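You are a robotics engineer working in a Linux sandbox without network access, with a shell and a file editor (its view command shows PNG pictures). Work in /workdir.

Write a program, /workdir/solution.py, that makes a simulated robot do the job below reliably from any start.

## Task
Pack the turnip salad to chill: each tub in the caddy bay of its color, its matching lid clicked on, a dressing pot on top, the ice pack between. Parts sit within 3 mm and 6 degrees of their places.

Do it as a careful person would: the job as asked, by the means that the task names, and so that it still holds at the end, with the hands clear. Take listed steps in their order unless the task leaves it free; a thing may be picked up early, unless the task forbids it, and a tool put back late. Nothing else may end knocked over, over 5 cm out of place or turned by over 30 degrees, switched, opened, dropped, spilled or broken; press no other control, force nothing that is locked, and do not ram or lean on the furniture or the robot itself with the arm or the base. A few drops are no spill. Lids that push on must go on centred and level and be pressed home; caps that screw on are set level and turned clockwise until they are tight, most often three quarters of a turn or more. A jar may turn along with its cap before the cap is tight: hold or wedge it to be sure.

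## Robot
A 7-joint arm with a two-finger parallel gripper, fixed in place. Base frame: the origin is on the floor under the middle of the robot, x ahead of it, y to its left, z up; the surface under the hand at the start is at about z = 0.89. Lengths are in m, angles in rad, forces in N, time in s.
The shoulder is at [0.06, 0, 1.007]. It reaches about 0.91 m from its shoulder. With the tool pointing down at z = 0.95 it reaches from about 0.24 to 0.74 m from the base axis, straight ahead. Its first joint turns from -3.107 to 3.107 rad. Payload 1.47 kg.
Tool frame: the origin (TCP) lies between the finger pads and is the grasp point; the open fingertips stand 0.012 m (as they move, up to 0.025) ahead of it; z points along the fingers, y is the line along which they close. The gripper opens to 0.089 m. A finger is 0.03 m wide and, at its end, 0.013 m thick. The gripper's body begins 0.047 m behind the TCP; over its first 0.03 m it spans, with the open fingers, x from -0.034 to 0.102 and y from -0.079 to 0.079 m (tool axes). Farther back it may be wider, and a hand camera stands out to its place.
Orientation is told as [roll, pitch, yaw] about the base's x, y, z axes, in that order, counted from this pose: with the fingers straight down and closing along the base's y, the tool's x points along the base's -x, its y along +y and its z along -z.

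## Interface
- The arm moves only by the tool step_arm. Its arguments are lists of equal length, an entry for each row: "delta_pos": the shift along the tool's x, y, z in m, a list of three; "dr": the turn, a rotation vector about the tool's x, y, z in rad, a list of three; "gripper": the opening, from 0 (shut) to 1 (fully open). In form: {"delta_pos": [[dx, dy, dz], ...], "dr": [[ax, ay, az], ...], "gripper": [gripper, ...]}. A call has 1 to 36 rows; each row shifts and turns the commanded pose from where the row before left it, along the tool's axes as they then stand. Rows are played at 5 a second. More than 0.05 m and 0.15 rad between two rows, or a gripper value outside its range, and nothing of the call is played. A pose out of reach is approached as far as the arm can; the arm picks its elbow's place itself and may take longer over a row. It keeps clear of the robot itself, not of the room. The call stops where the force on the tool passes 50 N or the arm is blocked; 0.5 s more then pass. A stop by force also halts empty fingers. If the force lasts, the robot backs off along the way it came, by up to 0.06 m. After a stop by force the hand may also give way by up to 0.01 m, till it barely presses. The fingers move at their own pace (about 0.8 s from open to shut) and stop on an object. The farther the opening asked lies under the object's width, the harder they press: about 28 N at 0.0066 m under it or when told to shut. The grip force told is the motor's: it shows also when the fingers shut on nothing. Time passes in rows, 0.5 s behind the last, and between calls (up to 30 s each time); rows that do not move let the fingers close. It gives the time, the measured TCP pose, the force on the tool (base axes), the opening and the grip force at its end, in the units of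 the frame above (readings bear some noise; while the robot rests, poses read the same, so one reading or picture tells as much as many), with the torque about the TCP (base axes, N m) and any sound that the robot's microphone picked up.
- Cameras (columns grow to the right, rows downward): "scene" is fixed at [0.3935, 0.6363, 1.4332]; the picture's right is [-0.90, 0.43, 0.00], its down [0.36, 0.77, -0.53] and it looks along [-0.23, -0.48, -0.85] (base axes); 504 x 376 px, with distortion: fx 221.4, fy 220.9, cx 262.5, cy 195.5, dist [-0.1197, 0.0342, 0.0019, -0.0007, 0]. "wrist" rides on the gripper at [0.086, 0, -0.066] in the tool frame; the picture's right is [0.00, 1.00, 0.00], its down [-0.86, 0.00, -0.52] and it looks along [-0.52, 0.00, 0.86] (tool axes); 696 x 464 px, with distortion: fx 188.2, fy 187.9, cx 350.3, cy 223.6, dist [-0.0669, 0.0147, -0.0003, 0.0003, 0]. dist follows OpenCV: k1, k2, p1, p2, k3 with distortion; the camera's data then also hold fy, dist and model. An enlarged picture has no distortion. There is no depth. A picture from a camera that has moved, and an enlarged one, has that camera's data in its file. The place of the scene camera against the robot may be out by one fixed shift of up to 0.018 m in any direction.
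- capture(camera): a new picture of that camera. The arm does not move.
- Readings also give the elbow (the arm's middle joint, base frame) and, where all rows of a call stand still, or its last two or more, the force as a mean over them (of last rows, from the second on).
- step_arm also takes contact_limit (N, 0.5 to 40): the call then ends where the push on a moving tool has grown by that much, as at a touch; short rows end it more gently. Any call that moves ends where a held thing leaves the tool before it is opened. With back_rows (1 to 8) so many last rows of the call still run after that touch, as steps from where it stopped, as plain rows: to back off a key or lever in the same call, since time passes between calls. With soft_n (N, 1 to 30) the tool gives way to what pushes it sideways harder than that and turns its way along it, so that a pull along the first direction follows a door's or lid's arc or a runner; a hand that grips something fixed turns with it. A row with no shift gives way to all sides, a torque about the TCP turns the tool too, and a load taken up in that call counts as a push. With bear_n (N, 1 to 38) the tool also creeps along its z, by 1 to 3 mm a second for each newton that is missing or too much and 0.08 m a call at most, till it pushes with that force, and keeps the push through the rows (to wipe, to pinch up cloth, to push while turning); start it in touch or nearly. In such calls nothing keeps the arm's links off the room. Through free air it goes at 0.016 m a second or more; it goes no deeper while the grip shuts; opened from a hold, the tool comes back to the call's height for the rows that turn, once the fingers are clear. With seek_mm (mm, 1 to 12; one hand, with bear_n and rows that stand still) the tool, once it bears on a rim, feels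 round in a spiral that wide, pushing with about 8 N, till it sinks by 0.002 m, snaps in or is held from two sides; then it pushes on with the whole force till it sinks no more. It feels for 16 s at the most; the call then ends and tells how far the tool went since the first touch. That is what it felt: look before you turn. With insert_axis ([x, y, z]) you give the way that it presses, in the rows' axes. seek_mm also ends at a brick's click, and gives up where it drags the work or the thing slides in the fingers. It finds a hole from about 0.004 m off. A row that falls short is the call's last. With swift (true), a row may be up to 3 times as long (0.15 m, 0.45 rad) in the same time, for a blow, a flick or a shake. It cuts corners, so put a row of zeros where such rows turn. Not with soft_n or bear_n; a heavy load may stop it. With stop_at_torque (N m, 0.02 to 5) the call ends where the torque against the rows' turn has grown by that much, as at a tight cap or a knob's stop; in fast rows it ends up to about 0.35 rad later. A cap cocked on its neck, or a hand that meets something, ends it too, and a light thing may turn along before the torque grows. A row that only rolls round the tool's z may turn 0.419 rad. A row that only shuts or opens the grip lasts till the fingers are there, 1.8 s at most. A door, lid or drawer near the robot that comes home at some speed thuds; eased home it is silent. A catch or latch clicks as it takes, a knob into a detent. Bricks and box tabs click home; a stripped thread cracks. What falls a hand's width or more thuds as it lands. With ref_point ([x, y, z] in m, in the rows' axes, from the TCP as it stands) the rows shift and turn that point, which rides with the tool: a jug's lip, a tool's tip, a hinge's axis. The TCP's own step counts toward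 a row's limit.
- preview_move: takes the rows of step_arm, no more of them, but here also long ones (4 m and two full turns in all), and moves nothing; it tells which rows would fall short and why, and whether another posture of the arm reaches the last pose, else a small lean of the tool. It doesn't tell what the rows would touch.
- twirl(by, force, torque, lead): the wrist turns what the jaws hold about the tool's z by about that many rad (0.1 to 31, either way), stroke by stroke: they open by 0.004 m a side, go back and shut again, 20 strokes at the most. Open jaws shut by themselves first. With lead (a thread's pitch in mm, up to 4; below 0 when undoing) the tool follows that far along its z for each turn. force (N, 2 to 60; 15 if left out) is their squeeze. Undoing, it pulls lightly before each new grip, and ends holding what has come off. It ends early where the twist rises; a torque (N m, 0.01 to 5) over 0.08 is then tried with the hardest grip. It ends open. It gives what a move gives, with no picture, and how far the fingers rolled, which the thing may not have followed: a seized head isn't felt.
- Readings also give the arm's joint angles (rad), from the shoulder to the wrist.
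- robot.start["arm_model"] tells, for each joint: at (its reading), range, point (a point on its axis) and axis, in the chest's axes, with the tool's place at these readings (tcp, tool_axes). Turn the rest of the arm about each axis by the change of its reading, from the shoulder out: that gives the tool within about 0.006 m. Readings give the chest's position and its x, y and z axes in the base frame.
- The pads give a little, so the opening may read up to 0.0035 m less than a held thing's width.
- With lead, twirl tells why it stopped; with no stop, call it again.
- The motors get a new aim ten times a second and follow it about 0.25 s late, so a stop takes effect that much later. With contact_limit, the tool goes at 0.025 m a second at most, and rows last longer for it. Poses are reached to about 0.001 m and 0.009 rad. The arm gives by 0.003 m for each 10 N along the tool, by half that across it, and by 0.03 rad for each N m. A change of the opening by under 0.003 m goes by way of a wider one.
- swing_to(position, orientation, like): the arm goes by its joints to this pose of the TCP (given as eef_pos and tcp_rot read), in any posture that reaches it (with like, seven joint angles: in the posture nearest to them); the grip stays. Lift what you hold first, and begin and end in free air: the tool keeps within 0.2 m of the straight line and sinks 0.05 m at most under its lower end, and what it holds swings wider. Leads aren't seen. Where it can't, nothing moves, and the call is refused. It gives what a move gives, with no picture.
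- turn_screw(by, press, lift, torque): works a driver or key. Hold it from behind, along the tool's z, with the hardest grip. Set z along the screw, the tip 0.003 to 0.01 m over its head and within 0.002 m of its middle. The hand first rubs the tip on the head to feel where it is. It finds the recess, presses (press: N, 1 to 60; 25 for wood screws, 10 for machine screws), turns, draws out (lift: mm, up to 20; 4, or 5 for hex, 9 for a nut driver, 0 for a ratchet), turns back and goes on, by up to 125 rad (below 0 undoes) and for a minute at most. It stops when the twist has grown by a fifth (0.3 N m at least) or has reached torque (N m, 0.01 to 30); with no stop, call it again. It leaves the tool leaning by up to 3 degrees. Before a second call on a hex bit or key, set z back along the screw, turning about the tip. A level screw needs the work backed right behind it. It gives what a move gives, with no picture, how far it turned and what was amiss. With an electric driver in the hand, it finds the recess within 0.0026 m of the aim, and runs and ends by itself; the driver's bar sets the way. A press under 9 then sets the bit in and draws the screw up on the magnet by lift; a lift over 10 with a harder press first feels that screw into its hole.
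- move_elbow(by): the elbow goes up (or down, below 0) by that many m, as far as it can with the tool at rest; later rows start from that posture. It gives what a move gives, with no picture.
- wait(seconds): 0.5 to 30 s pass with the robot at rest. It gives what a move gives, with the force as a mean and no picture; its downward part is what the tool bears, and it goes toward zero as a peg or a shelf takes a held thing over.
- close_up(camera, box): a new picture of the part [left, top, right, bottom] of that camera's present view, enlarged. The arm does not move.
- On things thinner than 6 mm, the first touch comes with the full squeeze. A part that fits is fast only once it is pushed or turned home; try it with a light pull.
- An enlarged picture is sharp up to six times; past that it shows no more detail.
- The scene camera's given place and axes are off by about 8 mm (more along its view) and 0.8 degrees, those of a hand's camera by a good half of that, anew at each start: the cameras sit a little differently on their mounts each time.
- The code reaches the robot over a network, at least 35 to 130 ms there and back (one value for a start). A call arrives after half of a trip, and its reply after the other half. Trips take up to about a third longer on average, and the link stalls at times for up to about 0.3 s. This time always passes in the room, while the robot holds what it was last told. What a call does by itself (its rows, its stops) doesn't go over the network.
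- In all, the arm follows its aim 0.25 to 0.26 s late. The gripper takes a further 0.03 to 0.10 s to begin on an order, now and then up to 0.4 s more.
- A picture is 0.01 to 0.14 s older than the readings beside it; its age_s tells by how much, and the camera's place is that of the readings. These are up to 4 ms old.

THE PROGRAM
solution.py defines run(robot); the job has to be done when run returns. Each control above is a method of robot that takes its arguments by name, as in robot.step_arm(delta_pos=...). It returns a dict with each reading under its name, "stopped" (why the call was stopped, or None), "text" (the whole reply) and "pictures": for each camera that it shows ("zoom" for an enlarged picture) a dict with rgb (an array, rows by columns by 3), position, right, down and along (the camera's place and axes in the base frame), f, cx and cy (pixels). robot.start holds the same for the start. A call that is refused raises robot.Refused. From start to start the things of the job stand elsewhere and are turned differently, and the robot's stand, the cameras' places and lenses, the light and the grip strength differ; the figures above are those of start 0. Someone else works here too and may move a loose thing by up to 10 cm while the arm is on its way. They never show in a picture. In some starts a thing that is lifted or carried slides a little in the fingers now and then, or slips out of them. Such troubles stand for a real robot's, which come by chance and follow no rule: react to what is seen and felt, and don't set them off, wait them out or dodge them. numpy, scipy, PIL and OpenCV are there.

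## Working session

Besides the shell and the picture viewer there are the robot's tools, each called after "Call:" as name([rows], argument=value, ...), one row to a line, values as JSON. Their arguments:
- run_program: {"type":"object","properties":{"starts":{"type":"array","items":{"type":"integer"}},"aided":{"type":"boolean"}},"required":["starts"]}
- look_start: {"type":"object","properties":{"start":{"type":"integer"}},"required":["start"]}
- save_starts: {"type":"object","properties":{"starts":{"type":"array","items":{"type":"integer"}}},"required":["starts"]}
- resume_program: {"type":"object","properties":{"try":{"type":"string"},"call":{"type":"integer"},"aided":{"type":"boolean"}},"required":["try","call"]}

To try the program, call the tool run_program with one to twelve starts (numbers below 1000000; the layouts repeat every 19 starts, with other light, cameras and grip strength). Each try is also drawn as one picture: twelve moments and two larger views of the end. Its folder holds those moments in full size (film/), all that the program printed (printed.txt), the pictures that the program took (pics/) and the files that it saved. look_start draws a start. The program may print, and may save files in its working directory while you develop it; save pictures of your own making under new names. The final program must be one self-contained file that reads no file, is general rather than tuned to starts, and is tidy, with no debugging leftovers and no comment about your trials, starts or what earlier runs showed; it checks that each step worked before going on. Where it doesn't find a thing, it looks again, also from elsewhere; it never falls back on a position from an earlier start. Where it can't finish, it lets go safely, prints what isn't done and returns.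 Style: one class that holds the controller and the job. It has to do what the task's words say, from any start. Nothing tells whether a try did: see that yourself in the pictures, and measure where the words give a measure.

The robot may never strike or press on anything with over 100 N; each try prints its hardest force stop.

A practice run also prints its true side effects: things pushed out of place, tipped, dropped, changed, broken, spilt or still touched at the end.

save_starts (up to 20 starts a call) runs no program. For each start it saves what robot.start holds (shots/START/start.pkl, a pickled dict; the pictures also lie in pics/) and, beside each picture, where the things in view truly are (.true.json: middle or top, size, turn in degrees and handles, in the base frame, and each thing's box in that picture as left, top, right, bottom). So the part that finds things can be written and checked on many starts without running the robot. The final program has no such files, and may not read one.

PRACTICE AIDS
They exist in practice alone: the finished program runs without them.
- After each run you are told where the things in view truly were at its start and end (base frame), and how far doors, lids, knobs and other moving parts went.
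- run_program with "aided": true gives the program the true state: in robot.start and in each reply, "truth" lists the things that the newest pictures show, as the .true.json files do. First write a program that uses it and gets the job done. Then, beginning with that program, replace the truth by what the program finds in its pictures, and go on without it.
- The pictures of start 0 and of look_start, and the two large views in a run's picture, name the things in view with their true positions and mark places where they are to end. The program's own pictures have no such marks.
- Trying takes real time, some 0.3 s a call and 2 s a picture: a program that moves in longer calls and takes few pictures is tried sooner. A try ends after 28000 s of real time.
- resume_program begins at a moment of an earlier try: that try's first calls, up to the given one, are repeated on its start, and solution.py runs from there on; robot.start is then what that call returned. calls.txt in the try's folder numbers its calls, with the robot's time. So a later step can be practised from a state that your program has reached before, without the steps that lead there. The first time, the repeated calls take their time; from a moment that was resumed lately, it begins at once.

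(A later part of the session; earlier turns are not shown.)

```bash
cd /workdir; ls; wc -l src/*.py; cat build.sh; cat src/a_model.py
```

```text
ba.py
ba2.py
ba3.py
build.sh
cat.py
chk.py
chk2.py
devlib.py
explore1.py
explore2.py
explore3.py
geo.py
geofit.py
mont.py
off.py
pics
reach.py
runs
sheet.py
shots
show.py
show2.py
solution.py
src
src_v1
start0
t1.py
t2.py
t3.py
t4.py
t5.py
t6.py
t7.py
t_spot.py
tab.py
v
  379 src/a_model.py
   62 src/b_hand.py
  562 src/c_job.py
   69 src/dev.py
   15 src/x_geo.py
 1087 total
#!/bin/bash
cd /workdir
if [ "$1" = final ]; then cat src/a_model.py src/b_hand.py src/c_job.py > solution.py
else cat src/a_model.py src/b_hand.py src/c_job.py src/dev.py $@ > solution.py; fi
python3 -c "import ast;ast.parse(open('solution.py').read())"
"""Packs the salad caddy: tubs into their bays, lids on, dressing pots on top, ice pack between.

Every part is found with the hand camera (colour templates, then a fit of its outline), and the
camera's mount is calibrated on the caddy's bays first. Lengths are in m, poses are 4x4 matrices,
and a part's origin is the middle of its foot.
"""
import itertools
from collections import namedtuple
from functools import lru_cache
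from types import SimpleNamespace

import cv2
import numpy as np
from scipy.ndimage import gaussian_filter1d
from scipy.optimize import least_squares
from scipy.spatial.transform import Rotation

# A prism with a rounded-rectangle section: half length, half width, corner radius, z range.
Prism = namedtuple("Prism", "a b r low high")
# An edge of a part, rounded with the radius bead about the height z. It shows as a change of colour
# while the view leans (outward / upward) between lo and hi; side is 1 where the part's colour lies
# inside of it and -1 where it lies outside.
Outline = namedtuple("Outline", "a b r z bead side lo hi")

INF = np.inf
COLOURS = ("red", "yellow", "green", "blue")
COUNTER = 0.89       # rough height of the counter; the calibration measures it
TRAY_FLOOR = 0.004   # above the counter
BAY_FLOOR = 0.0092   # above the counter
LID_SEAT = 0.044     # foot of a clicked lid above the foot of its tub
LID_DECK = 0.0106    # flat top of a lid above its foot
RISE = {"tub": 0.0, "lid": LID_SEAT, "pot": LID_DECK}   # of a packed part above what it stands on

SOLIDS = {
    "bay": [Prism(0.0545, 0.0335, 0.016, -BAY_FLOOR, 0.022)],
    "tub": [Prism(0.05, 0.028, 0.012, 0, 0.052)],
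    "lid": [Prism(0.053, 0.031, 0.015, 0, LID_DECK), Prism(0.0195, 0.0195, 0.0195, LID_DECK, 0.0207)],
    "pot": [Prism(0.0155, 0.0155, 0.0155, 0, 0.038)],
    "ice": [Prism(0.08, 0.011, 0.004, 0, 0.086)],
}
OUTLINES = {
    "bay": [Outline(0.047, 0.0249, 0.0102, -0.0006, 0.0008, 1, -INF, 0.22)],
    "tub": [Outline(0.0501, 0.028, 0.0123, 0.05, 0.0025, 1, -INF, 0.05),
            Outline(0.05, 0.0281, 0.0125, 0.0029, 0, 1, 0.15, INF),
            Outline(0.0481, 0.0262, 0.0108, 0.0519, 0.0005, -1, 0.15, INF)],
    "lid": [Outline(0.053, 0.0311, 0.0153, 0.0089, 0.0021, 1, -INF, 0.02),
            Outline(0.041, 0.019, 0.0034, 0.0109, 0, -1, -INF, INF),
            Outline(0.0528, 0.0309, 0.015, 0, 0, 1, 0.1, INF)],
    "pot": [Outline(0.0155, 0.0155, 0.0155, 0.0373, 0, 1, -INF, 0.15),
            Outline(0.0156, 0.0156, 0.0156, 0.029, 0, 1, 0.4, INF),
            Outline(0.0152, 0.0152, 0.0152, 0.0022, 0, 1, 0.4, INF)],
    "ice": [Outline(0.08, 0.011, 0.006, 0.0804, 0.0058, 1, -INF, 0.15),
            Outline(0.0799, 0.0111, 0.0062, 0.0054, 0.0054, 1, 0.1, INF)],
}
# Hue range (degrees), least saturation, and a linear RGB mix that is high for each colour.
PAINTS = {
    "red": ((-25, 17), 0.2, (1.0, -1.6, 0.6)),
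    "yellow": ((37, 70), 0.48, (-0.4, 1.4, -1.0)),
    "green": ((70, 150), 0.15, (-0.7, 1.0, -0.3)),
    "blue": ((195, 270), 0.1, (-0.5, -0.5, 1.0)),
    "mint": ((115, 196), 0.07, (-1.0, 0.6, 0.4)),
    "salad": ((16, 56), 0.28, None),
}


# ---------------------------------------------------------------- geometry

def pose(position=(0, 0, 0), yaw=0.0, pitch=0.0, roll=0.0):
    matrix = np.eye(4)
    matrix[:3, :3] = Rotation.from_euler("xyz", [roll, pitch, yaw]).as_matrix()
    matrix[:3, 3] = position
    return matrix


def nudged(matrix, step):
    """The pose shifted by step[:3] and turned by step[3:], both in its own axes."""
    change = np.eye(4)
    change[:3, :3] = Rotation.from_rotvec(step[3:]).as_matrix()
    change[:3, 3] = step[:3]
    return matrix @ change


def raised(matrix, height):
    return pose((0, 0, height)) @ matrix


def apply(matrix, points):
    return points @ matrix[:3, :3].T + matrix[:3, 3]


def unapply(matrix, points):
    return (points - matrix[:3, 3]) @ matrix[:3, :3]


def yaw_of(matrix):
    return np.arctan2(matrix[1, 0], matrix[0, 0])


def tilt_of(matrix):
    return np.arccos(np.clip(matrix[2, 2], -1, 1))


def apart(first, second):
    """Horizontal distance of two poses."""
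    return np.linalg.norm(first[:2, 3] - second[:2, 3])


def middle_of(poses):
    """The level pose amid four that stand two by two, with its x along theirs."""
    middle = np.mean([p[:3, 3] for p in poses], axis=0)
    offsets = np.array([p[:2, 3] for p in poses]) - middle[:2]
    along = np.sign(offsets @ poses[0][:2, 0]) @ offsets
    return pose(middle, wrap(np.arctan2(along[1], along[0]), np.pi))


def wrap(angle, period=2 * np.pi):
    return (angle + period / 2) % period - period / 2


def unit(vectors):
    return vectors / np.linalg.norm(vectors, axis=-1, keepdims=True)


def outside(shape, x, y):
    """Signed distance from the rounded rectangle of a prism or outline."""
    dx, dy = np.abs(x) - shape.a + shape.r, np.abs(y) - shape.b + shape.r
    return np.hypot(np.maximum(dx, 0), np.maximum(dy, 0)) + np.minimum(np.maximum(dx, dy), 0) - shape.r


def clearance(prism, points):
    """Signed distance of points (in the prism's frame) from the prism."""
    z = points[..., 2]
    return np.maximum(outside(prism, points[..., 0], points[..., 1]), np.maximum(prism.low - z, z - prism.high))


@lru_cache(maxsize=None)
def loop(a, b, r, z, spacing):
    """Points round a rounded rectangle, with their outward normals."""
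    def spread(length):
        count = int(np.ceil(length / spacing))
        return (np.arange(count) + 0.5) / max(count, 1) * 2 - 1

    rows = []
    for sign in (1, -1):
        rows += [(t * (a - r), sign * b, z, 0, sign, 0) for t in spread(2 * (a - r))]
        rows += [(sign * a, t * (b - r), z, sign, 0, 0) for t in spread(2 * (b - r))]
    for sx, sy in itertools.product((1, -1), repeat=2):
        for t in (spread(np.pi / 2 * r) + 1) * np.pi / 4:
            nx, ny = sx * np.cos(t), sy * np.sin(t)
            rows.append((sx * (a - r) + r * nx, sy * (b - r) + r * ny, z, nx, ny, 0))
    rows = np.array(rows, float)
    return rows[:, :3], rows[:, 3:]


def skin(kind):
    """Points on the upper and lower edges of a part."""
    return np.vstack([loop(p.a, p.b, p.r, z, 0.012)[0] for p in SOLIDS[kind] for z in (p.low, p.high)])


# ---------------------------------------------------------------- pictures

def camera_pose(picture):
    matrix = pose(picture["position"])
    axes = np.stack([picture["right"], picture["down"], picture["along"]], axis=1)
    matrix[:3, :3] = Rotation.from_matrix(axes).as_matrix()
    return matrix


def make_view(picture, camera):
    return SimpleNamespace(
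        rgb=np.asarray(picture["rgb"], np.float32), camera=camera, blockers=[],
        focal=np.array([picture["f"], picture.get("fy", picture["f"])]),
        centre=np.array([picture["cx"], picture["cy"]]), dist=picture.get("dist", np.zeros(5)))


def project(view, points):
    """Pixels of points in the base frame; far outside the picture for those behind the camera."""
    local = unapply(view.camera, points)
    depth = np.maximum(local[..., 2], 1e-4)
    x, y = local[..., 0] / depth, local[..., 1] / depth
    r2 = np.minimum(x * x + y * y, 25)
    k1, k2, p1, p2, k3 = view.dist
    radial = 1 + r2 * (k1 + r2 * (k2 + r2 * k3))
    u = x * radial + 2 * p1 * x * y + p2 * (r2 + 2 * x * x)
    v = y * radial + 2 * p2 * x * y + p1 * (r2 + 2 * y * y)
    return np.where(r2[..., None] < 25, np.stack([u, v], axis=-1) * view.focal + view.centre, -1e4)


def sample(view, points):
    """Colours at a two-dimensional array of points; black outside the picture."""
    return cv2.remap(view.rgb, project(view, points).astype(np.float32), None, cv2.INTER_LINEAR)


def in_sight(view, points, own=()):
    """Which points lie in the picture and behind none of the view's blockers or of own prisms."""
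    pixels = project(view, points)
    height, width = view.rgb.shape[:2]
    seen = np.all((pixels > 4) & (pixels < [width - 5, height - 5]), axis=1)
    share = np.linspace(0.12, 1, 40)[:, None, None] ** 2
    rays = points + share * (view.camera[:3, 3] - points)
    for place, prism in itertools.chain(view.blockers, own):
        seen &= clearance(prism, unapply(place, rays)).min(axis=0) > 0.001
    return seen


def ramp(value, low, high):
    return np.clip((value - low) / (high - low), 0, 1)


def painted(rgb, colour):
    """How well each pixel has the colour, from 0 to 1. Over-exposed pixels need less saturation."""
    hue, saturation, value = cv2.split(cv2.cvtColor(rgb, cv2.COLOR_RGB2HSV))
    if colour == "white":
        return ramp(-saturation, -0.36, -0.24) * ramp(value, 70, 120)
    (low, high), least, _ = PAINTS[colour]
    least = least * (1 - 0.8 * ramp(rgb[..., 1], 205, 250))
    off = np.abs(wrap(hue - (low + high) / 2, 360)) - (high - low) / 2
    return ramp(-off, -3, 3) * ramp(saturation / least, 0.8, 1.2) * ramp(value, 15, 35)


def tint(rgb, colour):
    """How strongly each pixel leans to the colour, whatever its brightness."""
    return rgb @ np.float32(PAINTS[colour][2]) / (rgb.sum(axis=-1) + 30)


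def fading(inner, outer):
    """How much a tint fades from inner to outer, from 0 (hardly) to 1 (by more than half)."""
    return ramp((inner - outer) / (np.maximum(inner, 0) + 0.015), 0.15, 0.55)


def spot(view, kind, colour, centre, radius, foot):
    """Rough poses, with scores and the best first, of parts that stand at this height near centre."""
    cell = 0.001 if kind == "pot" else 0.002
    edge = OUTLINES[kind][0]
    border = int((np.hypot(edge.a, edge.b) + 0.01) / cell)
    steps = np.arange(-int(radius / cell) - border, int(radius / cell) + border + 1) * cell
    x, y = np.meshgrid(centre[0] + steps, centre[1] + steps)
    rgb = sample(view, np.stack([x, y, np.full_like(x, foot + edge.z)], axis=-1))
    paint = painted(rgb, colour).astype(np.float32)
    side = int(2 * edge.a / cell) if kind != "pot" else int(edge.a / cell)
    likely = cv2.blur(paint, (side, side)) > {"tub": 0.04, "pot": 0.7}.get(kind, 0.08)
    stride = 1 if kind == "pot" else 2
    rows, columns = np.nonzero(likely[border:-border:stride, border:-border:stride])
    at = (rows * stride + border) * len(steps) + columns * stride + border
    if not len(at):
        return []

    def values(image, points, yaw=0.0):
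        offsets = np.rint(apply(pose(yaw=yaw), points) / cell).astype(int)
        return image.ravel()[at[:, None] + offsets[:, 1] * len(steps) + offsets[:, 0]]

    rim, outward = loop(edge.a, edge.b, edge.r, 0, 0.004 if kind == "pot" else 0.008)

    def band(inset):
        return rim - inset * outward

    yaws = np.arange(0, np.pi, np.pi / 24)
    if kind == "pot":
        yaws = np.zeros(1)
        grey = cv2.GaussianBlur(rgb[..., 2], (0, 0), 0.8)
        gx, gy = cv2.Sobel(grey, -1, 1, 0) / 8, cv2.Sobel(grey, -1, 0, 1) / 8
        size = np.hypot(gx, gy) + 3
        step = values(gx / size, rim) * outward[:, 0] + values(gy / size, rim) * outward[:, 1]
        even = values(paint * 3 / size, np.vstack([band(0.005), band(0.011)])).mean(axis=1)
        scores = [np.abs(step).mean(axis=1) * np.sqrt(even)]
    elif kind == "tub":
        wide = cv2.dilate(paint, np.ones((3, 3)))
        salad = painted(rgb, "salad") * (1 - 0.7 * paint)
        scores = [values(wide, band(0.002), yaw).mean(axis=1) ** 2 * values(salad, band(0.016), yaw).mean(axis=1)
                  * (1 - 0.5 * values(paint, band(-0.006), yaw).mean(axis=1)) for yaw in yaws]
    else:
        tints, scores = tint(rgb, colour), []
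        for yaw in yaws:
            inner = values(tints, band(0.005), yaw)
            score = (values(paint, band(0.005), yaw) * fading(inner, values(tints, band(-0.005), yaw))).mean(axis=1)
            if kind == "lid":
                ends = np.abs(rim[:, 0]) > 0.024
                score *= fading(inner[:, ends], values(tints, band(0.019)[ends], yaw)).mean(axis=1)
            else:
                score *= values(paint, rim[::2] * (0.6, 0.2, 0), yaw).mean(axis=1)
            scores.append(score)
    best, best_yaw = np.max(scores, axis=0), yaws[np.argmax(scores, axis=0)]
    x, y = x.ravel()[at], y.ravel()[at]
    found = []
    while len(found) < (10 if kind == "pot" else 3) and best.max() > 0.3:
        i = best.argmax()
        found.append((best[i], pose((x[i], y[i], foot), best_yaw[i])))
        best[np.hypot(x - x[i], y - y[i]) < max(0.025, 0.8 * edge.a)] = 0
    return found


def find_edges(view, kind, colour, place, reach):
    """Looks for the part's colour edges within reach of where this pose puts them.

    Gives, for each outline point in sight: the point (part's frame), the direction across the line
    of sight in which it was sought, where the edge was met (base frame), and whether there was one.
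    """
    eye = view.camera[:3, 3]
    rows = []
    for edge in OUTLINES[kind]:
        points, outward = loop(edge.a, edge.b, edge.r, edge.z, 0.0015 if kind == "pot" else 0.0025)
        to_eye = unapply(place, eye) - points
        lean = np.sum(to_eye * outward, axis=1) / np.maximum(to_eye[:, 2], 1e-6)
        normals = outward * edge.side
        table = np.column_stack([points - edge.bead * normals, normals, np.full(len(points), edge.bead)])
        rows.append(table[(lean > edge.lo) & (lean < edge.hi)])
    rows = np.vstack(rows)
    rows = rows[in_sight(view, apply(place, rows[:, :3]), [(place, prism) for prism in SOLIDS[kind][1:]])]
    if len(rows) < 12:
        return None
    cores, normals, beads = rows[:, :3], rows[:, 3:6] @ place[:3, :3].T, rows[:, 6]
    points = apply(place, cores)
    along = np.cross(place[:3, 2], normals)
    across = unit(np.cross(along, eye - points))
    across *= np.sign(np.sum(across * normals, axis=1, keepdims=True))
    pixel = np.median(unapply(view.camera, points)[:, 2]) / view.focal[0]
    blur = max(0.00025, 0.9 * pixel, reach / 12)
    step = blur / 2
    offsets = np.arange(-int(reach / step) - 8, int(reach / step) + 9) * step
    lines = points[:, None] + (offsets + beads[:, None])[..., None] * across[:, None]
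    profile = sum(sample(view, lines + shift * along[:, None]) for shift in (-0.0006, 0, 0.0006)) / 3
    slope = gaussian_filter1d(profile, 2, axis=1, order=1) * 5
    if colour == "white":
        strength = np.linalg.norm(slope, axis=-1)
        merit = np.minimum(strength, 15 + 0.2 * strength)
    else:
        strength = -slope @ PAINTS[colour][2]
        inner, outer = np.roll(profile, 6, axis=1), np.roll(profile, -6, axis=1)
        merit = strength * painted(inner, colour) * (0.2 + 0.8 * fading(tint(inner, colour), tint(outer, colour)))
    peak = (strength >= np.roll(strength, 1, axis=1)) & (strength > np.roll(strength, -1, axis=1))
    merit = merit * peak * (np.abs(offsets) <= reach)
    rows = np.arange(len(points))
    at = np.clip((merit * np.exp(-(offsets / reach) ** 2)).argmax(axis=1), 1, len(offsets) - 2)
    before, middle, after = (strength[rows, at + k] for k in (-1, 0, 1))
    fraction = np.clip(0.5 * (before - after) / np.minimum(before - 2 * middle + after, -1e-6), -0.5, 0.5)
    met = points + (offsets[at] + fraction * step)[:, None] * across
    return SimpleNamespace(points=cores, across=across, met=met, found=merit[rows, at] > 6, pixel=pixel)


def misfit(edges, place):
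    return np.sum((apply(place, edges.points) - edges.met) * edges.across, axis=1)


def fit(view, kind, colour, guess, doubt, reach=0.006, frame=None):
    """Fits a part's pose to its edges, from a guess whose spread is doubt along and about the frame's axes.

    Gives the pose, the share of the outline in sight that fits, and the horizontal uncertainty.
    """
    place, total = guess, np.zeros(6)
    within = np.eye(4) if frame is None else np.linalg.inv(frame) @ guess
    axes = within[:3, :3]
    motion = np.block([[axes, np.cross(within[:3, 3], axes.T).T], [np.zeros((3, 3)), axes]])
    prior = motion.T @ np.diag(1 / np.square(doubt)) @ motion
    for width in (reach, 0.6 * reach, 0.002, 0.0012, 0.0012):
        edges = find_edges(view, kind, colour, place, width)
        if edges is None:
            return SimpleNamespace(pose=guess, score=0.0, spread=INF)
        for scale in (width / 2, width / 4, width / 6, width / 6):
            error = misfit(edges, place)
            across = edges.across @ place[:3, :3]
            jacobian = np.hstack([across, np.cross(edges.points, across)])
            weight = edges.found / (1 + (error / scale) ** 2) ** 2 / 0.0005 ** 2
            information = jacobian.T @ (jacobian * weight[:, None]) + prior
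            step = -np.linalg.solve(information, jacobian.T @ (weight * error) + prior @ total)
            place, total = nudged(place, step), total + step
    fits = edges.found & (np.abs(misfit(edges, place)) < max(0.0005, 0.7 * edges.pixel))
    top = OUTLINES[kind][0].z
    sway = np.array([(1, 0, 0, 0, top, 0), (0, 1, 0, -top, 0, 0)])
    spread = np.sqrt(np.linalg.eigvalsh(sway @ np.linalg.inv(information) @ sway.T).max())
    return SimpleNamespace(pose=place, score=fits.mean(), spread=spread)


def standing(view, kind, place, floor):
    """The level pose at this height in which the part's top shows where it does in the given pose."""
    rise = OUTLINES[kind][0].z
    top = apply(place, np.array([0, 0, rise]))
    sight = top - view.camera[:3, 3]
    top += sight * (floor + rise - top[2]) / min(sight[2], -0.01)
    return pose((top[0], top[1], floor), yaw_of(place))
```

```bash
cd /workdir; cat src/b_hand.py; cat src/dev.py
```

```text
# ---------------------------------------------------------------- the hand and the arm

FULL_OPENING = 0.0888
DOWN = np.diag([-1.0, 1.0, -1.0, 1.0])   # the tool's axes at zero roll, pitch and yaw
WRIST_BACK, WRIST_ASIDE = 0.2468, 0.076  # from the TCP to the wrist's bend
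STRETCH = 0.634                          # the farthest that bend is taken from the shoulder
TWIST = 2.5                              # the farthest the last joint is turned from its middle
# Per part: width between the pads, opening to come down with, opening to let go with.
JAWS = {"tub": (0.056, 0.072, 0.066), "lid": (0.038, 0.054, 0.047),
        "pot": (0.031, 0.045, 0.04), "ice": (0.022, 0.04, 0.031)}
# Per part: how far above its seat it enters the bay, tub, ring or slot.
ENTRY = {"tub": 0.022, "lid": 0.009, "pot": 0.011, "ice": 0.022}


def fingertip(opening):
    """How far the fingertips stand ahead of the TCP; they swing on 55 mm links."""
    return np.sqrt(0.055 ** 2 - (opening / 2 - 0.0089) ** 2) - 0.03


def hand_boxes(opening):
    """The hand as (centre, prism) in the tool's frame; the camera's housing comes last."""
    tip = fingertip(opening)
    boxes = []
    for sign in (1, -1):
        boxes.append(((0, sign * (opening / 2 + 0.0065), 0), Prism(0.0155, 0.0065, 0.001, tip - 0.04, tip)))
        boxes.append(((0, sign * (opening / 2 + 0.019), 0), Prism(0.0155, 0.016, 0.001, tip - 0.08, tip - 0.04)))
    return boxes + [((0, 0, 0), Prism(0.036, 0.055, 0.01, -0.16, -0.047)),
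                    ((-0.055, 0, 0), Prism(0.021, 0.03, 0.001, -0.16, -0.08)),
                    ((0.086, 0, 0), Prism(0.018, 0.022, 0.001, -0.09, -0.047))]


@lru_cache(maxsize=None)
def hand_skin(opening):
    return np.vstack([loop(p.a, p.b, p.r, z, 0.012)[0] + centre for centre, p in hand_boxes(opening)
                      for z in np.linspace(p.low, p.high, 4)])


def tool_angles(tool):
    """Yaw, pitch and roll of a tool pose, as the robot counts them."""
    return Rotation.from_matrix((tool @ DOWN)[:3, :3]).as_euler("xyz")[::-1]


def grasps(kind):
    """Tool poses in the part's frame that hold it, each with its cost."""
    tip = fingertip(JAWS[kind][0])
    yaws = np.arange(0, 2 * np.pi, np.pi / 12 if kind in ("lid", "pot") else np.pi)
    for yaw, pitch in itertools.product(yaws, np.arange(-0.3, 0.71, 0.1)):
        lean = abs(pitch) + 1e-9
        if kind == "lid":
            # The pads' lower corners pass the ring's middle just above the deck.
            corner = min(0.015 * np.cos(lean), 0.003 / np.tan(lean))
            ahead = np.sign(pitch) * (corner - 0.015 * np.cos(lean))
            height = LID_DECK + 0.0012 + 0.015 * np.sin(lean)
        else:
            lowest, pinch = {"tub": (0.0265, 0.05), "pot": (0.016, 0.033), "ice": (0.06, 0.074)}[kind]
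            height = lowest + 0.015 * np.sin(lean)
            ahead = -(pinch - height) * np.tan(pitch)
        tips = pose(yaw=yaw) @ pose((ahead, 0, height), pitch=pitch) @ DOWN
        askew = 0.3 * abs(wrap(yaw, np.pi)) if kind == "lid" else 0
        yield 4 * lean + (0.5 if pitch < -0.01 else 0) + askew, nudged(tips, (0, 0, -tip, 0, 0, 0))


import pickle, time, traceback
class Dev(SaladPacker):
    SAVE=True; VERB=False; STOP=None
    def __init__(self, robot):
        self.elb=9; self.n=0; self.T={}; self.calls=0; self.pots_t=[]
        super().__init__(robot)
    def read(self, reply):
        super().read(reply); self.calls+=1
        self.truth(reply); self.elb=min(self.elb,reply['elbow'][2])
        extra=[l for l in reply['text'].split('\n') if l.split(':')[0] not in ('time','eef_pos','tcp_rot','wrist_force','ft_torque','width','grasp_force','joint angles','elbow',"joints allow a turn about the tool's z of",'chest position','chest axes','mean force') and 'changed by as much' not in l]
        if extra or self.VERB: print(f"   [{self.calls-1} t{reply['time']}]",reply['eef_pos'],reply['wrist_force'],reply['width'],extra)
    def truth(self,reply):
        t=reply.get('truth')
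        if t:
            self.pots_t=[x for x in t if x['name']=='dressing pot'] or self.pots_t
            for x in t: self.T[x['name']]=x
    def true_err(self,part,P):
        if not self.T or P is None: return ''
        h={'tub':0.026,'lid':0.0103,'pot':0.019,'ice':0.043,'bay':0}[part.kind]; c=apply(P,np.array([0,0,h]))
        if part.kind=='pot':
            if not self.pots_t: return ''
            t=min(self.pots_t,key=lambda x:np.linalg.norm(c-x['centre']))
        else: t=self.T.get({'tub':part.colour+' salad tub','lid':part.colour+' tub lid','ice':'ice pack','bay':'stoneware caddy'}[part.kind])
        if t is None: return ''
        tc=np.array(t['centre'])
        if part.kind=='bay':
            a,b=dict(zip(COLOURS,[(-1,1),(1,1),(-1,-1),(1,-1)]))[part.colour]; tc=apply(pose(tc,np.radians(t['yaw'])),np.array([a*.0545,b*.058,-0.006]))
        return f"err {np.round((c-tc)*1000,1)} yaw {0 if part.kind=='pot' else np.degrees(wrap(yaw_of(P)-np.radians(t['yaw']),np.pi)):.1f} truetilt {t.get('tilt')}"
    def picture(self, points):
        orig=self.robot.close_up; me=self
        class R:
            def close_up(s,**k):
                r=orig(**k); me.truth(r); me.calls+=1; return r
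        rb=self.robot; self.robot=R()
        try: view=super().picture(points)
        finally: self.robot=rb
        view.n=self.n; self.n+=1
        if self.SAVE:
            d=dict(vars(view)); d.pop('hand'); d.pop('blockers'); d['rgb']=cv2.imencode('.jpg',view.rgb.astype(np.uint8),[1,97,cv2.IMWRITE_JPEG_SAMPLING_FACTOR,cv2.IMWRITE_JPEG_SAMPLING_FACTOR_444])[1]
            d.update(parts={p.name:(p.kind,p.colour,p.pose,p.packed) for p in self.parts},held=self.held and self.held.name,grip=self.grip,counter=self.counter,mount=self.mount,
                     reply={k:v for k,v in self.reply.items() if k!='pictures'},T=dict(self.T),pots_t=self.pots_t,why=[f.name for f in traceback.extract_stack()[-6:-1]],call=self.calls-1)
            pickle.dump(d,open(f'p{view.n:03d}.pkl','wb'))
        return view
    def measure(self, view, part, guess):
        r=super().measure(view,part,guess); self.lastm=r; return r
    def update(self, view, part):
        ok=super().update(view,part); r=self.lastm
        print(f'  p{view.n} update {part.name} {ok} sc {r.score:.2f} sp {r.spread*1000:.2f} z {r.pose[2,3]:.4f} tilt {np.degrees(tilt_of(r.pose)):.1f}',self.true_err(part,r.pose)); return ok
    def discover(self, view, part, centre, radius):
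        ok=super().discover(view,part,centre,radius)
        if ok: print(f'  p{view.n} discover {part.name} {np.round(part.pose[:3,3],3)}',self.true_err(part,part.pose))
        return ok
    def calibrate(self):
        super().calibrate(); print('  calib',np.round(self.calib[0][:7]*1000,2),self.calib[1:])
    def check_grip(self):
        g=self.grip
        try: super().check_grip()
        finally:
            d=self.grip@np.linalg.inv(g)
            print(f'  p{self.n-1} grip {self.held.name} d',np.round((self.grip[:3,3]-g[:3,3])*1000,1),np.round(np.degrees(Rotation.from_matrix(d[:3,:3]).as_rotvec()),1),'pitch',np.round(tool_angles(self.tool)[1],2),self.true_err(self.held,self.tool@self.grip))
    def lower(self,part,drop):
        self.gap=np.nan
        ok=super().lower(part,drop); print(f'  lower {ok} gap {self.gap*1000:.1f} off',np.round((self.tool[:3,3]-drop[:3,3])*1000,1),'F',self.reply['wrist_force'],self.reply['ft_torque'],'j3',self.reply['joint angles'][2],'elb',self.elb); return ok
    def seated(self,part):
        ok=super().seated(part); print(f'  seated {ok}',np.round(unapply(self.seat(part),part.pose[:3,3])*1000,1),f"t {self.reply['time']} cpu {time.process_time():.0f}"); return ok
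def run(robot):
    Dev(robot).run()
```

```bash
cd /workdir; sed -n 1,420p src/c_job.py
```

```text
# ---------------------------------------------------------------- controller and job

LOOSE = (0.01, 0.01, 0.01, 0.15, 0.15, 0.2)     # doubt about a part that may lie any way
LEVEL = (0.01, 0.01, 3e-4, 1e-4, 1e-4, 0.2)     # doubt about a part that stands on a known floor
PINCHED = (0.003, 0.0005, 0.003, 0.02, 0.05, 0.02)   # doubt about a part between the pads


class SaladPacker:
    """Moves the arm, keeps track of the parts and packs them. A step that fails raises RuntimeError."""

    def __init__(self, robot):
        self.robot = robot
        self.read(robot.start)
        self.opening = FULL_OPENING
        model = robot.start["arm_model"]
        self.shoulder = np.add(robot.start["chest position"], model["point"][1])
        self.lens = robot.start["pictures"]["wrist"]
        self.mount = np.linalg.inv(self.tool) @ camera_pose(self.lens)
        self.counter = COUNTER
        self.caddy = None
        self.bays = {c: self.new_part("bay", c, f"{c} bay") for c in COLOURS}
        self.tubs = {c: self.new_part("tub", c, f"{c} tub", self.bays[c]) for c in COLOURS}
        self.lids = {c: self.new_part("lid", c, f"{c} lid", self.tubs[c]) for c in COLOURS}
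        self.pots = {c: self.new_part("pot", "white", f"pot for the {c} lid", self.lids[c]) for c in COLOURS}
        self.ice = self.new_part("ice", "mint", "ice pack")
        self.loose = [*self.tubs.values(), *self.lids.values(), *self.pots.values(), self.ice]
        self.parts = [*self.bays.values(), *self.loose]
        self.held = None
        self.grip = None   # the held part's pose in the tool's frame

    @staticmethod
    def new_part(kind, colour, name, base=None):
        return SimpleNamespace(kind=kind, colour=colour, name=name, base=base, pose=None, packed=False)

    # ------------------------------------------------------------ motion

    def read(self, reply):
        self.reply = reply
        self.tool = pose(reply["eef_pos"], *reply["tcp_rot"][::-1]) @ DOWN

    def play(self, shifts, turns, **options):
        """Plays rows; tells whether they all ran. Raises if the held part has gone."""
        gripper = float(np.clip(self.opening / FULL_OPENING, 0, 1))
        for first in range(0, len(shifts), 36):
            rows = slice(first, first + 36)
            self.read(self.robot.step_arm(
                delta_pos=np.asarray(shifts[rows]).tolist(), dr=np.asarray(turns[rows]).tolist(),
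                gripper=[gripper] * len(shifts[rows]), **options))
            if self.held and self.reply["width"] < JAWS[self.held.kind][0] - 0.008:
                self.lose()
            if self.reply["stopped"] or "out of reach" in self.reply["text"]:
                return False
        return True

    def lose(self):
        part, self.held = self.held, None
        below = apply(self.tool, self.grip[:3, 3])
        part.pose = pose((below[0], below[1], self.counter + TRAY_FLOOR), yaw_of(self.tool @ self.grip))
        raise RuntimeError(f"the {part.name} slipped out of the fingers")

    def twist(self, tool):
        """About where the last joint stands for this pose."""
        out = apply(tool, np.array([0, 0, -WRIST_BACK])) - self.shoulder
        return wrap(np.arctan2(out[1], out[0]) - tool_angles(tool)[0] - np.pi)

    def stretch(self, tool):
        out = apply(tool, np.array([0, 0, -WRIST_BACK])) - self.shoulder
        axial = out @ tool[:3, 2]
        return np.hypot(axial, np.linalg.norm(out - axial * tool[:3, 2]) - WRIST_ASIDE)

    def reachable(self, tool):
        return 0.26 < self.stretch(tool) < STRETCH and abs(self.twist(tool)) < TWIST

    def between(self, start, end, shares):
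        """Poses on the straight line, turning the way that keeps the last joint off its stop."""
        first, last = tool_angles(start), tool_angles(end)
        twist = self.twist(start)
        if start is self.tool:
            twist = self.reply["joint angles"][6] + wrap(twist - self.reply["joint angles"][6])
        about = twist - self.twist(end)
        last[0] = first[0] + about + wrap(last[0] - first[0] - about)
        shift = end[:3, 3] - start[:3, 3]
        return [pose(start[:3, 3] + s * shift, *(first + s * (last - first))) @ DOWN for s in shares]

    def glide(self, *waypoints, pace=0.04, **options):
        """Moves through the poses with a pause at each; tells whether nothing stopped it."""
        shifts, turns, start = [], [], self.tool
        for end in waypoints:
            legs = end if isinstance(end, list) else [end]
            for leg in legs:
                probes = self.between(start, leg, np.linspace(0, 1, 9))
                turn = sum(Rotation.from_matrix(a[:3, :3].T @ b[:3, :3]).magnitude()
                           for a, b in zip(probes, probes[1:]))
                count = int(max(np.linalg.norm(leg[:3, 3] - start[:3, 3]) / pace, turn / 0.14)) + 1
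                poses = self.between(start, leg, np.linspace(0, 1, count + 1))
                for a, b in zip(poses, poses[1:]):
                    shifts.append(unapply(a, b[:3, 3]))
                    turns.append(Rotation.from_matrix(a[:3, :3].T @ b[:3, :3]).as_rotvec())
                start = leg
            shifts.append(np.zeros(3))
            turns.append(np.zeros(3))
        return self.play(shifts, turns, **options)

    def shift(self, step, **options):
        """Shifts the commanded pose by a step in the base's axes, without turning."""
        count = int(np.linalg.norm(step) / 0.02) + 1
        return self.play([np.asarray(step) @ self.tool[:3, :3] / count] * count, [np.zeros(3)] * count, **options)

    def trim(self, target, tolerance):
        """Corrects what the joints' friction leaves of the way to the target."""
        for _ in range(7):
            error = target[:3, 3] - self.tool[:3, 3]
            if np.linalg.norm(error[:2]) < tolerance and abs(error[2]) < 0.0007:
                return
            self.shift(0.7 * error)

    def jaws(self, opening):
        self.opening = opening
        self.play([np.zeros(3)] * 3, [np.zeros(3)] * 3)

    # ------------------------------------------------------------ planning

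    def headroom(self, points, margin, ignore=()):
        """How far the points may sink till they come within margin of the counter or a known part."""
        room = points[:, 2].min() - self.counter - margin
        low, high = points[:, :2].min(axis=0) - 0.11, points[:, :2].max(axis=0) + 0.11
        for part in self.parts:
            if part.pose is None or part is self.held or any(part is other for other in ignore):
                continue
            if np.any(part.pose[:2, 3] < low) or np.any(part.pose[:2, 3] > high):
                continue
            local = unapply(part.pose, points)
            for prism in SOLIDS[part.kind]:
                over = outside(prism, local[:, 0], local[:, 1]) < margin
                if over.any():
                    room = min(room, local[over, 2].min() - prism.high - margin)
        return room

    def route(self, start, end, part=None, grip=None):
        """Up, across and down to end, as low as is clear and as high as the arm reaches; or None."""
        body = hand_skin(0.0 if part else round(self.opening, 3))
        if part:
            body = np.vstack([hand_skin(JAWS[part.kind][0]), apply(grip, skin(part.kind))])
        count = int(apart(start, end) / 0.02 + abs(self.twist(start) - self.twist(end)) / 0.2) + 2
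        poses = self.between(start, end, np.linspace(0, 1, count))
        floors, ceilings = [], []
        for tool in poses:
            points = apply(tool, body)
            room = min(self.headroom(points, 0.012, [part]), points[:, 2].min() - self.counter - 0.025)
            floors.append(tool[2, 3] - room)
            lift = next((h for h in np.arange(0.16, -0.16, -0.005) if self.stretch(raised(tool, h)) < STRETCH), -INF)
            ceilings.append(tool[2, 3] + lift)
        if np.any(np.greater(floors, ceilings)):
            return None
        cruise = max(floors)
        if not part and apart(start, end) > 0.12:
            cruise = max(cruise, self.counter + 0.15)
        across = [raised(tool, min(max(cruise, tool[2, 3]), ceiling) - tool[2, 3])
                  for tool, ceiling in zip(poses, ceilings)]
        heights = np.array([tool[2, 3] for tool in across])
        bends = np.flatnonzero(np.abs(np.diff(heights, 2)) > 0.001) + 1
        return [across[0], [across[i] for i in bends] + [across[-1]], end]

    def travel(self, end):
        way = self.route(self.tool, end, self.held, self.grip)
        if way is None:
            raise RuntimeError("found no clear way in reach")
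        if way[0][2, 3] - self.tool[2, 3] < 0.002:
            way = way[1:]
        if way[-2][-1][2, 3] - end[2, 3] < 0.002:
            way = way[:-1]
        if not self.glide(*way, pace=0.03 if self.held else 0.045):
            raise RuntimeError(f"the arm stopped on its way: {self.reply['stopped'] or 'out of reach'}")

    def viewpoint(self, point, height, like=None):
        """A tool pose that has the camera above the point, turned as little as can be from like."""
        like = self.tool if like is None else like
        yaw, pitch, roll = tool_angles(like)
        inward = np.append(unit(self.shoulder[:2] - point[:2]), 0)
        pitches = [pitch] if self.held else [pitch, 0, 0.15, 0.3, 0.45, 0.6]
        body = hand_skin(round(self.reply["width"], 3))
        if self.held:
            body = np.vstack([body, apply(self.grip, skin(self.held.kind))])
        options = itertools.product(np.arange(-12, 12) * np.pi / 12, pitches, np.arange(0, 0.25, 0.02))
        for turn, lean, back in sorted(options, key=lambda o: abs(o[0]) + 2 * abs(o[1] - pitch) + 40 * o[2]):
            tool = pose(yaw=yaw + turn, pitch=lean, roll=roll if self.held else 0) @ DOWN
            tool[:3, 3] = point + (0, 0, height) + back * inward - apply(tool, self.mount[:3, 3])
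            if self.reachable(tool):
                tool = raised(tool, max(0, -self.headroom(apply(tool, body), 0.013)))
                if self.reachable(tool):
                    return tool
        raise RuntimeError("found no place to look from")

    def seat(self, part):
        """The pose that a part has when it is packed."""
        if part.kind == "ice":
            return raised(middle_of([lid.pose for lid in self.lids.values()]), -LID_SEAT)
        return raised(part.base.pose, RISE[part.kind])

    def plan(self, part):
        """The grasp (in the part's frame) that suits both the part's place and its seat best."""
        _, wide, free = JAWS[part.kind]
        seat = self.seat(part)
        turns = np.arange(0, 2 * np.pi, np.pi / 6 if part.kind == "pot" else np.pi)
        options = []
        for cost, grasp in grasps(part.kind):
            pick = part.pose @ grasp
            if not self.reachable(raised(pick, 0.025)):
                continue
            for turn in turns:
                drop = seat @ pose(yaw=turn) @ grasp
                if self.reachable(raised(drop, ENTRY[part.kind] + 0.02)):
                    swing = abs(self.twist(pick) - self.twist(self.tool)) + abs(self.twist(drop) - self.twist(pick))
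                    options.append((cost + 0.1 * swing + 0.1 * abs(self.twist(pick)), grasp, pick, drop))
        options.sort(key=lambda option: option[0])
        for margin in (0.005, 0.002, 0.0):
            for _, grasp, pick, drop in options:
                if (self.headroom(apply(pick, hand_skin(wide)), margin, [part, part.base]) > 0
                        and self.headroom(apply(drop, hand_skin(free)), min(margin, 0.002), [part, part.base]) > 0
                        and self.route(pick, raised(drop, ENTRY[part.kind] + 0.015), part, np.linalg.inv(grasp))):
                    return grasp
        raise RuntimeError(f"found no free grasp on the {part.name}")

    # ------------------------------------------------------------ seeing

    def picture(self, points):
        """An enlarged picture from the hand camera that shows these points."""
        camera = self.tool @ self.mount
        whole = make_view(self.lens, camera)
        size = np.array(whole.rgb.shape[1::-1])
        pixels = np.clip(project(whole, points), 0, size - 1)
        low, high = pixels.min(axis=0), pixels.max(axis=0)
        half = size / 2 * np.clip(((high - low) / size).max(), 0.22, 1)
        middle = np.clip((low + high) / 2, half, size - half)
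        box = [int(v) for v in (*(middle - half), *(middle + half))]
        view = make_view(self.robot.close_up(camera="wrist", box=box)["pictures"]["zoom"], camera)
        view.tool = self.tool
        view.hand = [(self.tool @ pose(centre), prism) for centre, prism in hand_boxes(self.reply["width"])[:-1]]
        return view

    def picture_of(self, kind, place, margin=0.025):
        points = skin(kind)
        return self.picture(apply(place, points + margin * np.sign(points) * (1, 1, 0)))

    def screen(self, view, part):
        """Notes in the view what may stand between the camera and this part."""
        view.blockers = list(view.hand)
        for other in self.parts:
            place = self.tool @ self.grip if other is self.held else other.pose
            if other is not part and place is not None and not (other.kind == part.kind == "bay"):
                if other.kind == "bay" and apart(place, part.pose if part.pose is not None else np.eye(4)) < 0.02:
                    continue
                view.blockers += [(place, prism) for prism in SOLIDS[other.kind]]
        return view

    def floors(self, part, place):
        """The heights at which the part can stand at this place."""
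        if part.kind == "bay":
            return [self.counter + BAY_FLOOR]
        if part.kind == "ice":
            stands = [self.caddy]
        else:
            stands = [raised(other.pose, RISE[part.kind]) for other in self.parts
                      if other.kind == part.base.kind and other.pose is not None and other is not self.held]
        return ([self.counter + TRAY_FLOOR, self.counter]
                + [stand[2, 3] for stand in stands if apart(stand, place) < 0.012])

    def measure(self, view, part, guess):
        """Fits the part near the guess: level on a floor, unless the picture shows otherwise."""
        self.screen(view, part)
        free = fit(view, part.kind, part.colour, guess, LOOSE)
        floor = min(self.floors(part, free.pose), key=lambda height: abs(height - free.pose[2, 3]))
        level = fit(view, part.kind, part.colour, standing(view, part.kind, free.pose, floor), LEVEL, 0.004)
        level.pose = standing(view, part.kind, level.pose, floor)
        return level if level.score > free.score - 0.1 else free

    def update(self, view, part):
        """Measures the part where it was last seen; tells whether it is there."""
        result = self.measure(view, part, part.pose)
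        if result.score < 0.6 or result.spread > 0.0006:
            return False
        part.pose = result.pose
        return True

    def discover(self, view, part, centre, radius):
        """Seeks the part round centre in a wide view; tells whether it was found."""
        others = [p.pose for p in self.loose if p is not part and p is not self.held and p.pose is not None]
        part.pose = None
        floor = self.counter + (BAY_FLOOR if part.kind == "bay" else TRAY_FLOOR)
        best = None
        for rough, guess in spot(view, part.kind, part.colour, centre, radius, floor):
            if rough < 0.3 or any(apart(guess, other) < 0.025 for other in others):
                continue
            result = self.measure(view, part, guess)
            result.merit = result.score + 0.5 * rough
            if result.score > 0.6 and result.spread < 0.001 and (best is None or result.merit > best.merit):
                best = result
        if best:
            part.pose = best.pose
        return best is not None

    def overlook(self, centre):
        """A wide view of the counter round centre."""
        point = np.append(centre[:2], self.counter)
        like = None if self.held else pose(yaw=self.facing(point), pitch=0.45) @ DOWN
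        self.travel(self.viewpoint(point, 0.31, like))
        return self.picture(point + 0.21 * loop(1, 1, 1, 0, 0.2)[0])

    def facing(self, point):
        """The yaw that has the camera on the hand's far side, and square to the caddy once that is known."""
        out = point - self.shoulder
        yaw = np.arctan2(out[1], out[0]) + np.pi
        return yaw if self.caddy is None else yaw + wrap(yaw_of(self.caddy) + np.pi / 2 - yaw, np.pi)

    def lookouts(self, near):
        """Places on the counter to search: beyond the caddy's ends, then in arcs to either side of near."""
        if self.caddy is not None:
            for along in (0, -0.3, 0.3):
                yield apply(self.caddy, np.array([along, 0, 0]))[:2]
        out = near[:2] - self.shoulder[:2]
        for distance in (0.62, 0.45):
            for turn in (0.75, -0.6, 0.35, -0.25, 1.15, -1.0):
                angle = np.clip(np.arctan2(out[1], out[0]) + turn, -1.2, 1.9)
                yield self.shoulder[:2] + distance * np.array([np.cos(angle), np.sin(angle)])

    def look_at(self, part, like=None):
        """Measures the part from straight above; tells whether it is where it was last seen."""
        top = apply(part.pose, np.array([0, 0, OUTLINES[part.kind][0].z]))
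        self.travel(self.viewpoint(top, 0.16, like))
        return self.update(self.picture_of(part.kind, part.pose), part)

    def locate(self, part, like=None):
        """Measures the part from straight above, and searches for it if it is not where it was."""
        if part.pose is not None and self.look_at(part, like):
            return
        last = [] if part.pose is None else [part.pose[:2, 3]]
        for centre in itertools.chain(last, self.lookouts(self.caddy[:2, 3])):
            if self.discover(self.overlook(centre), part, centre, 0.26) and self.look_at(part, like):
                return
        part.pose = None
        raise RuntimeError(f"the {part.name} is nowhere to be seen")

    # ------------------------------------------------------------ getting to know the counter

    def find_caddy(self):
        """Finds the four bays with the hand camera, starting where the scene camera shows them."""
        scene = self.robot.start["pictures"]["scene"]
        view = make_view(scene, camera_pose(scene))
        hints = [guess[:2, 3] for colour in COLOURS
                 for score, guess in spot(view, "bay", colour, self.tool[:2, 3], 0.6, self.counter + BAY_FLOOR)[:1]
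                 if score > 0.6]
        first = np.median(hints, axis=0) if hints else self.tool[:2, 3]
        for centre in itertools.chain([first], self.lookouts(first)):
            view = self.overlook(centre)
            seen = [bay for bay in self.bays.values() if self.discover(view, bay, centre, 0.26)]
            if 0 < len(seen) < 4:
                centre = np.mean([bay.pose[:2, 3] for bay in seen], axis=0)
                view = self.overlook(centre)
                seen = [bay for bay in self.bays.values() if self.discover(view, bay, centre, 0.2)]
            if len(seen) == 4:
                caddy = middle_of([bay.pose for bay in seen])
                if all(apart(bay.pose, caddy) < 0.1 for bay in seen):
                    self.caddy = caddy
                    return
        raise RuntimeError("the caddy is nowhere to be seen")

    def calibrate(self):
        """Solves the camera's mount and the counter's height from views of the bays from several sides."""
        bays = list(self.bays.values())
        middle = self.caddy[:3, 3]
        sights = []
        for turn, pitch, height in ((0, 0.5, 0.2), (1.6, 0.0, 0.22), (0, -0.1, 0.2), (-1.6, 0.0, 0.22), (-1.6, 0.5, 0.2)):
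            self.travel(self.viewpoint(middle, height, pose(yaw=self.facing(middle) + turn, pitch=pitch) @ DOWN))
            view = self.picture(np.vstack([apply(bay.pose, skin("bay")) for bay in bays]))
            for index, bay in enumerate(bays):
                result = fit(self.screen(view, bay), "bay", bay.colour, bay.pose, (0.01, 0.01, 0.005, 0.02, 0.02, 0.1), 0.012)
                if result.score > 0.6:
                    edges = find_edges(view, "bay", bay.colour, result.pose, 0.001)
                    sights.append((index, view.tool, edges.points[edges.found], unapply(view.camera, edges.met[edges.found]),
                                   edges.across[edges.found] @ view.camera[:3, :3]))
        if len(sights) < 14:
            raise RuntimeError("the bays did not show well enough to calibrate the camera")

        def places(x):
            """x holds the mount's error (6), the counter's (1), and x, y, yaw and edge bias for each bay."""
            return [pose((*bay.pose[:2, 3] + row[:2], self.counter + BAY_FLOOR + x[6]), yaw_of(bay.pose) + row[2])
                    for bay, row in zip(bays, x[7:].reshape(4, 4))]

        def errors(x):
            mount, poses = nudged(self.mount, x[:6]), places(x)
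            rows = [np.sum((unapply(tool @ mount, apply(poses[i], points)) - met) * across, axis=1) + x[10 + 4 * i]
                    for i, tool, points, met, across in sights]
            return np.append(np.concatenate(rows) / 0.0003, x[:7] / (0.005, 0.005, 0.005, 0.01, 0.01, 0.01, 0.0003))

        solution = least_squares(errors, np.zeros(23), loss="soft_l1", x_scale=0.001)
        self.calib = (solution.x, np.median(np.abs(solution.fun)) * 0.3, len(sights))
        if np.median(np.abs(solution.fun)) > 1.2:
            raise RuntimeError("the views of the bays do not agree")
        for bay, place in zip(bays, places(solution.x)):
            bay.pose = place
        self.mount = nudged(self.mount, solution.x[:6])
        self.counter += solution.x[6]
        self.caddy = middle_of([bay.pose for bay in bays])

    def survey(self):
        """Looks over the counter till every loose part has been seen."""
        for centre in self.lookouts(self.caddy[:2, 3]):
            view = self.overlook(centre)
            for part in self.loose:
                if part.pose is None:
                    self.discover(view, part, centre, 0.28)
            if all(part.pose is not None for part in self.loose):
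                return

    # ------------------------------------------------------------ picking and placing

    def pick(self, part):
        width, wide, _ = JAWS[part.kind]
```

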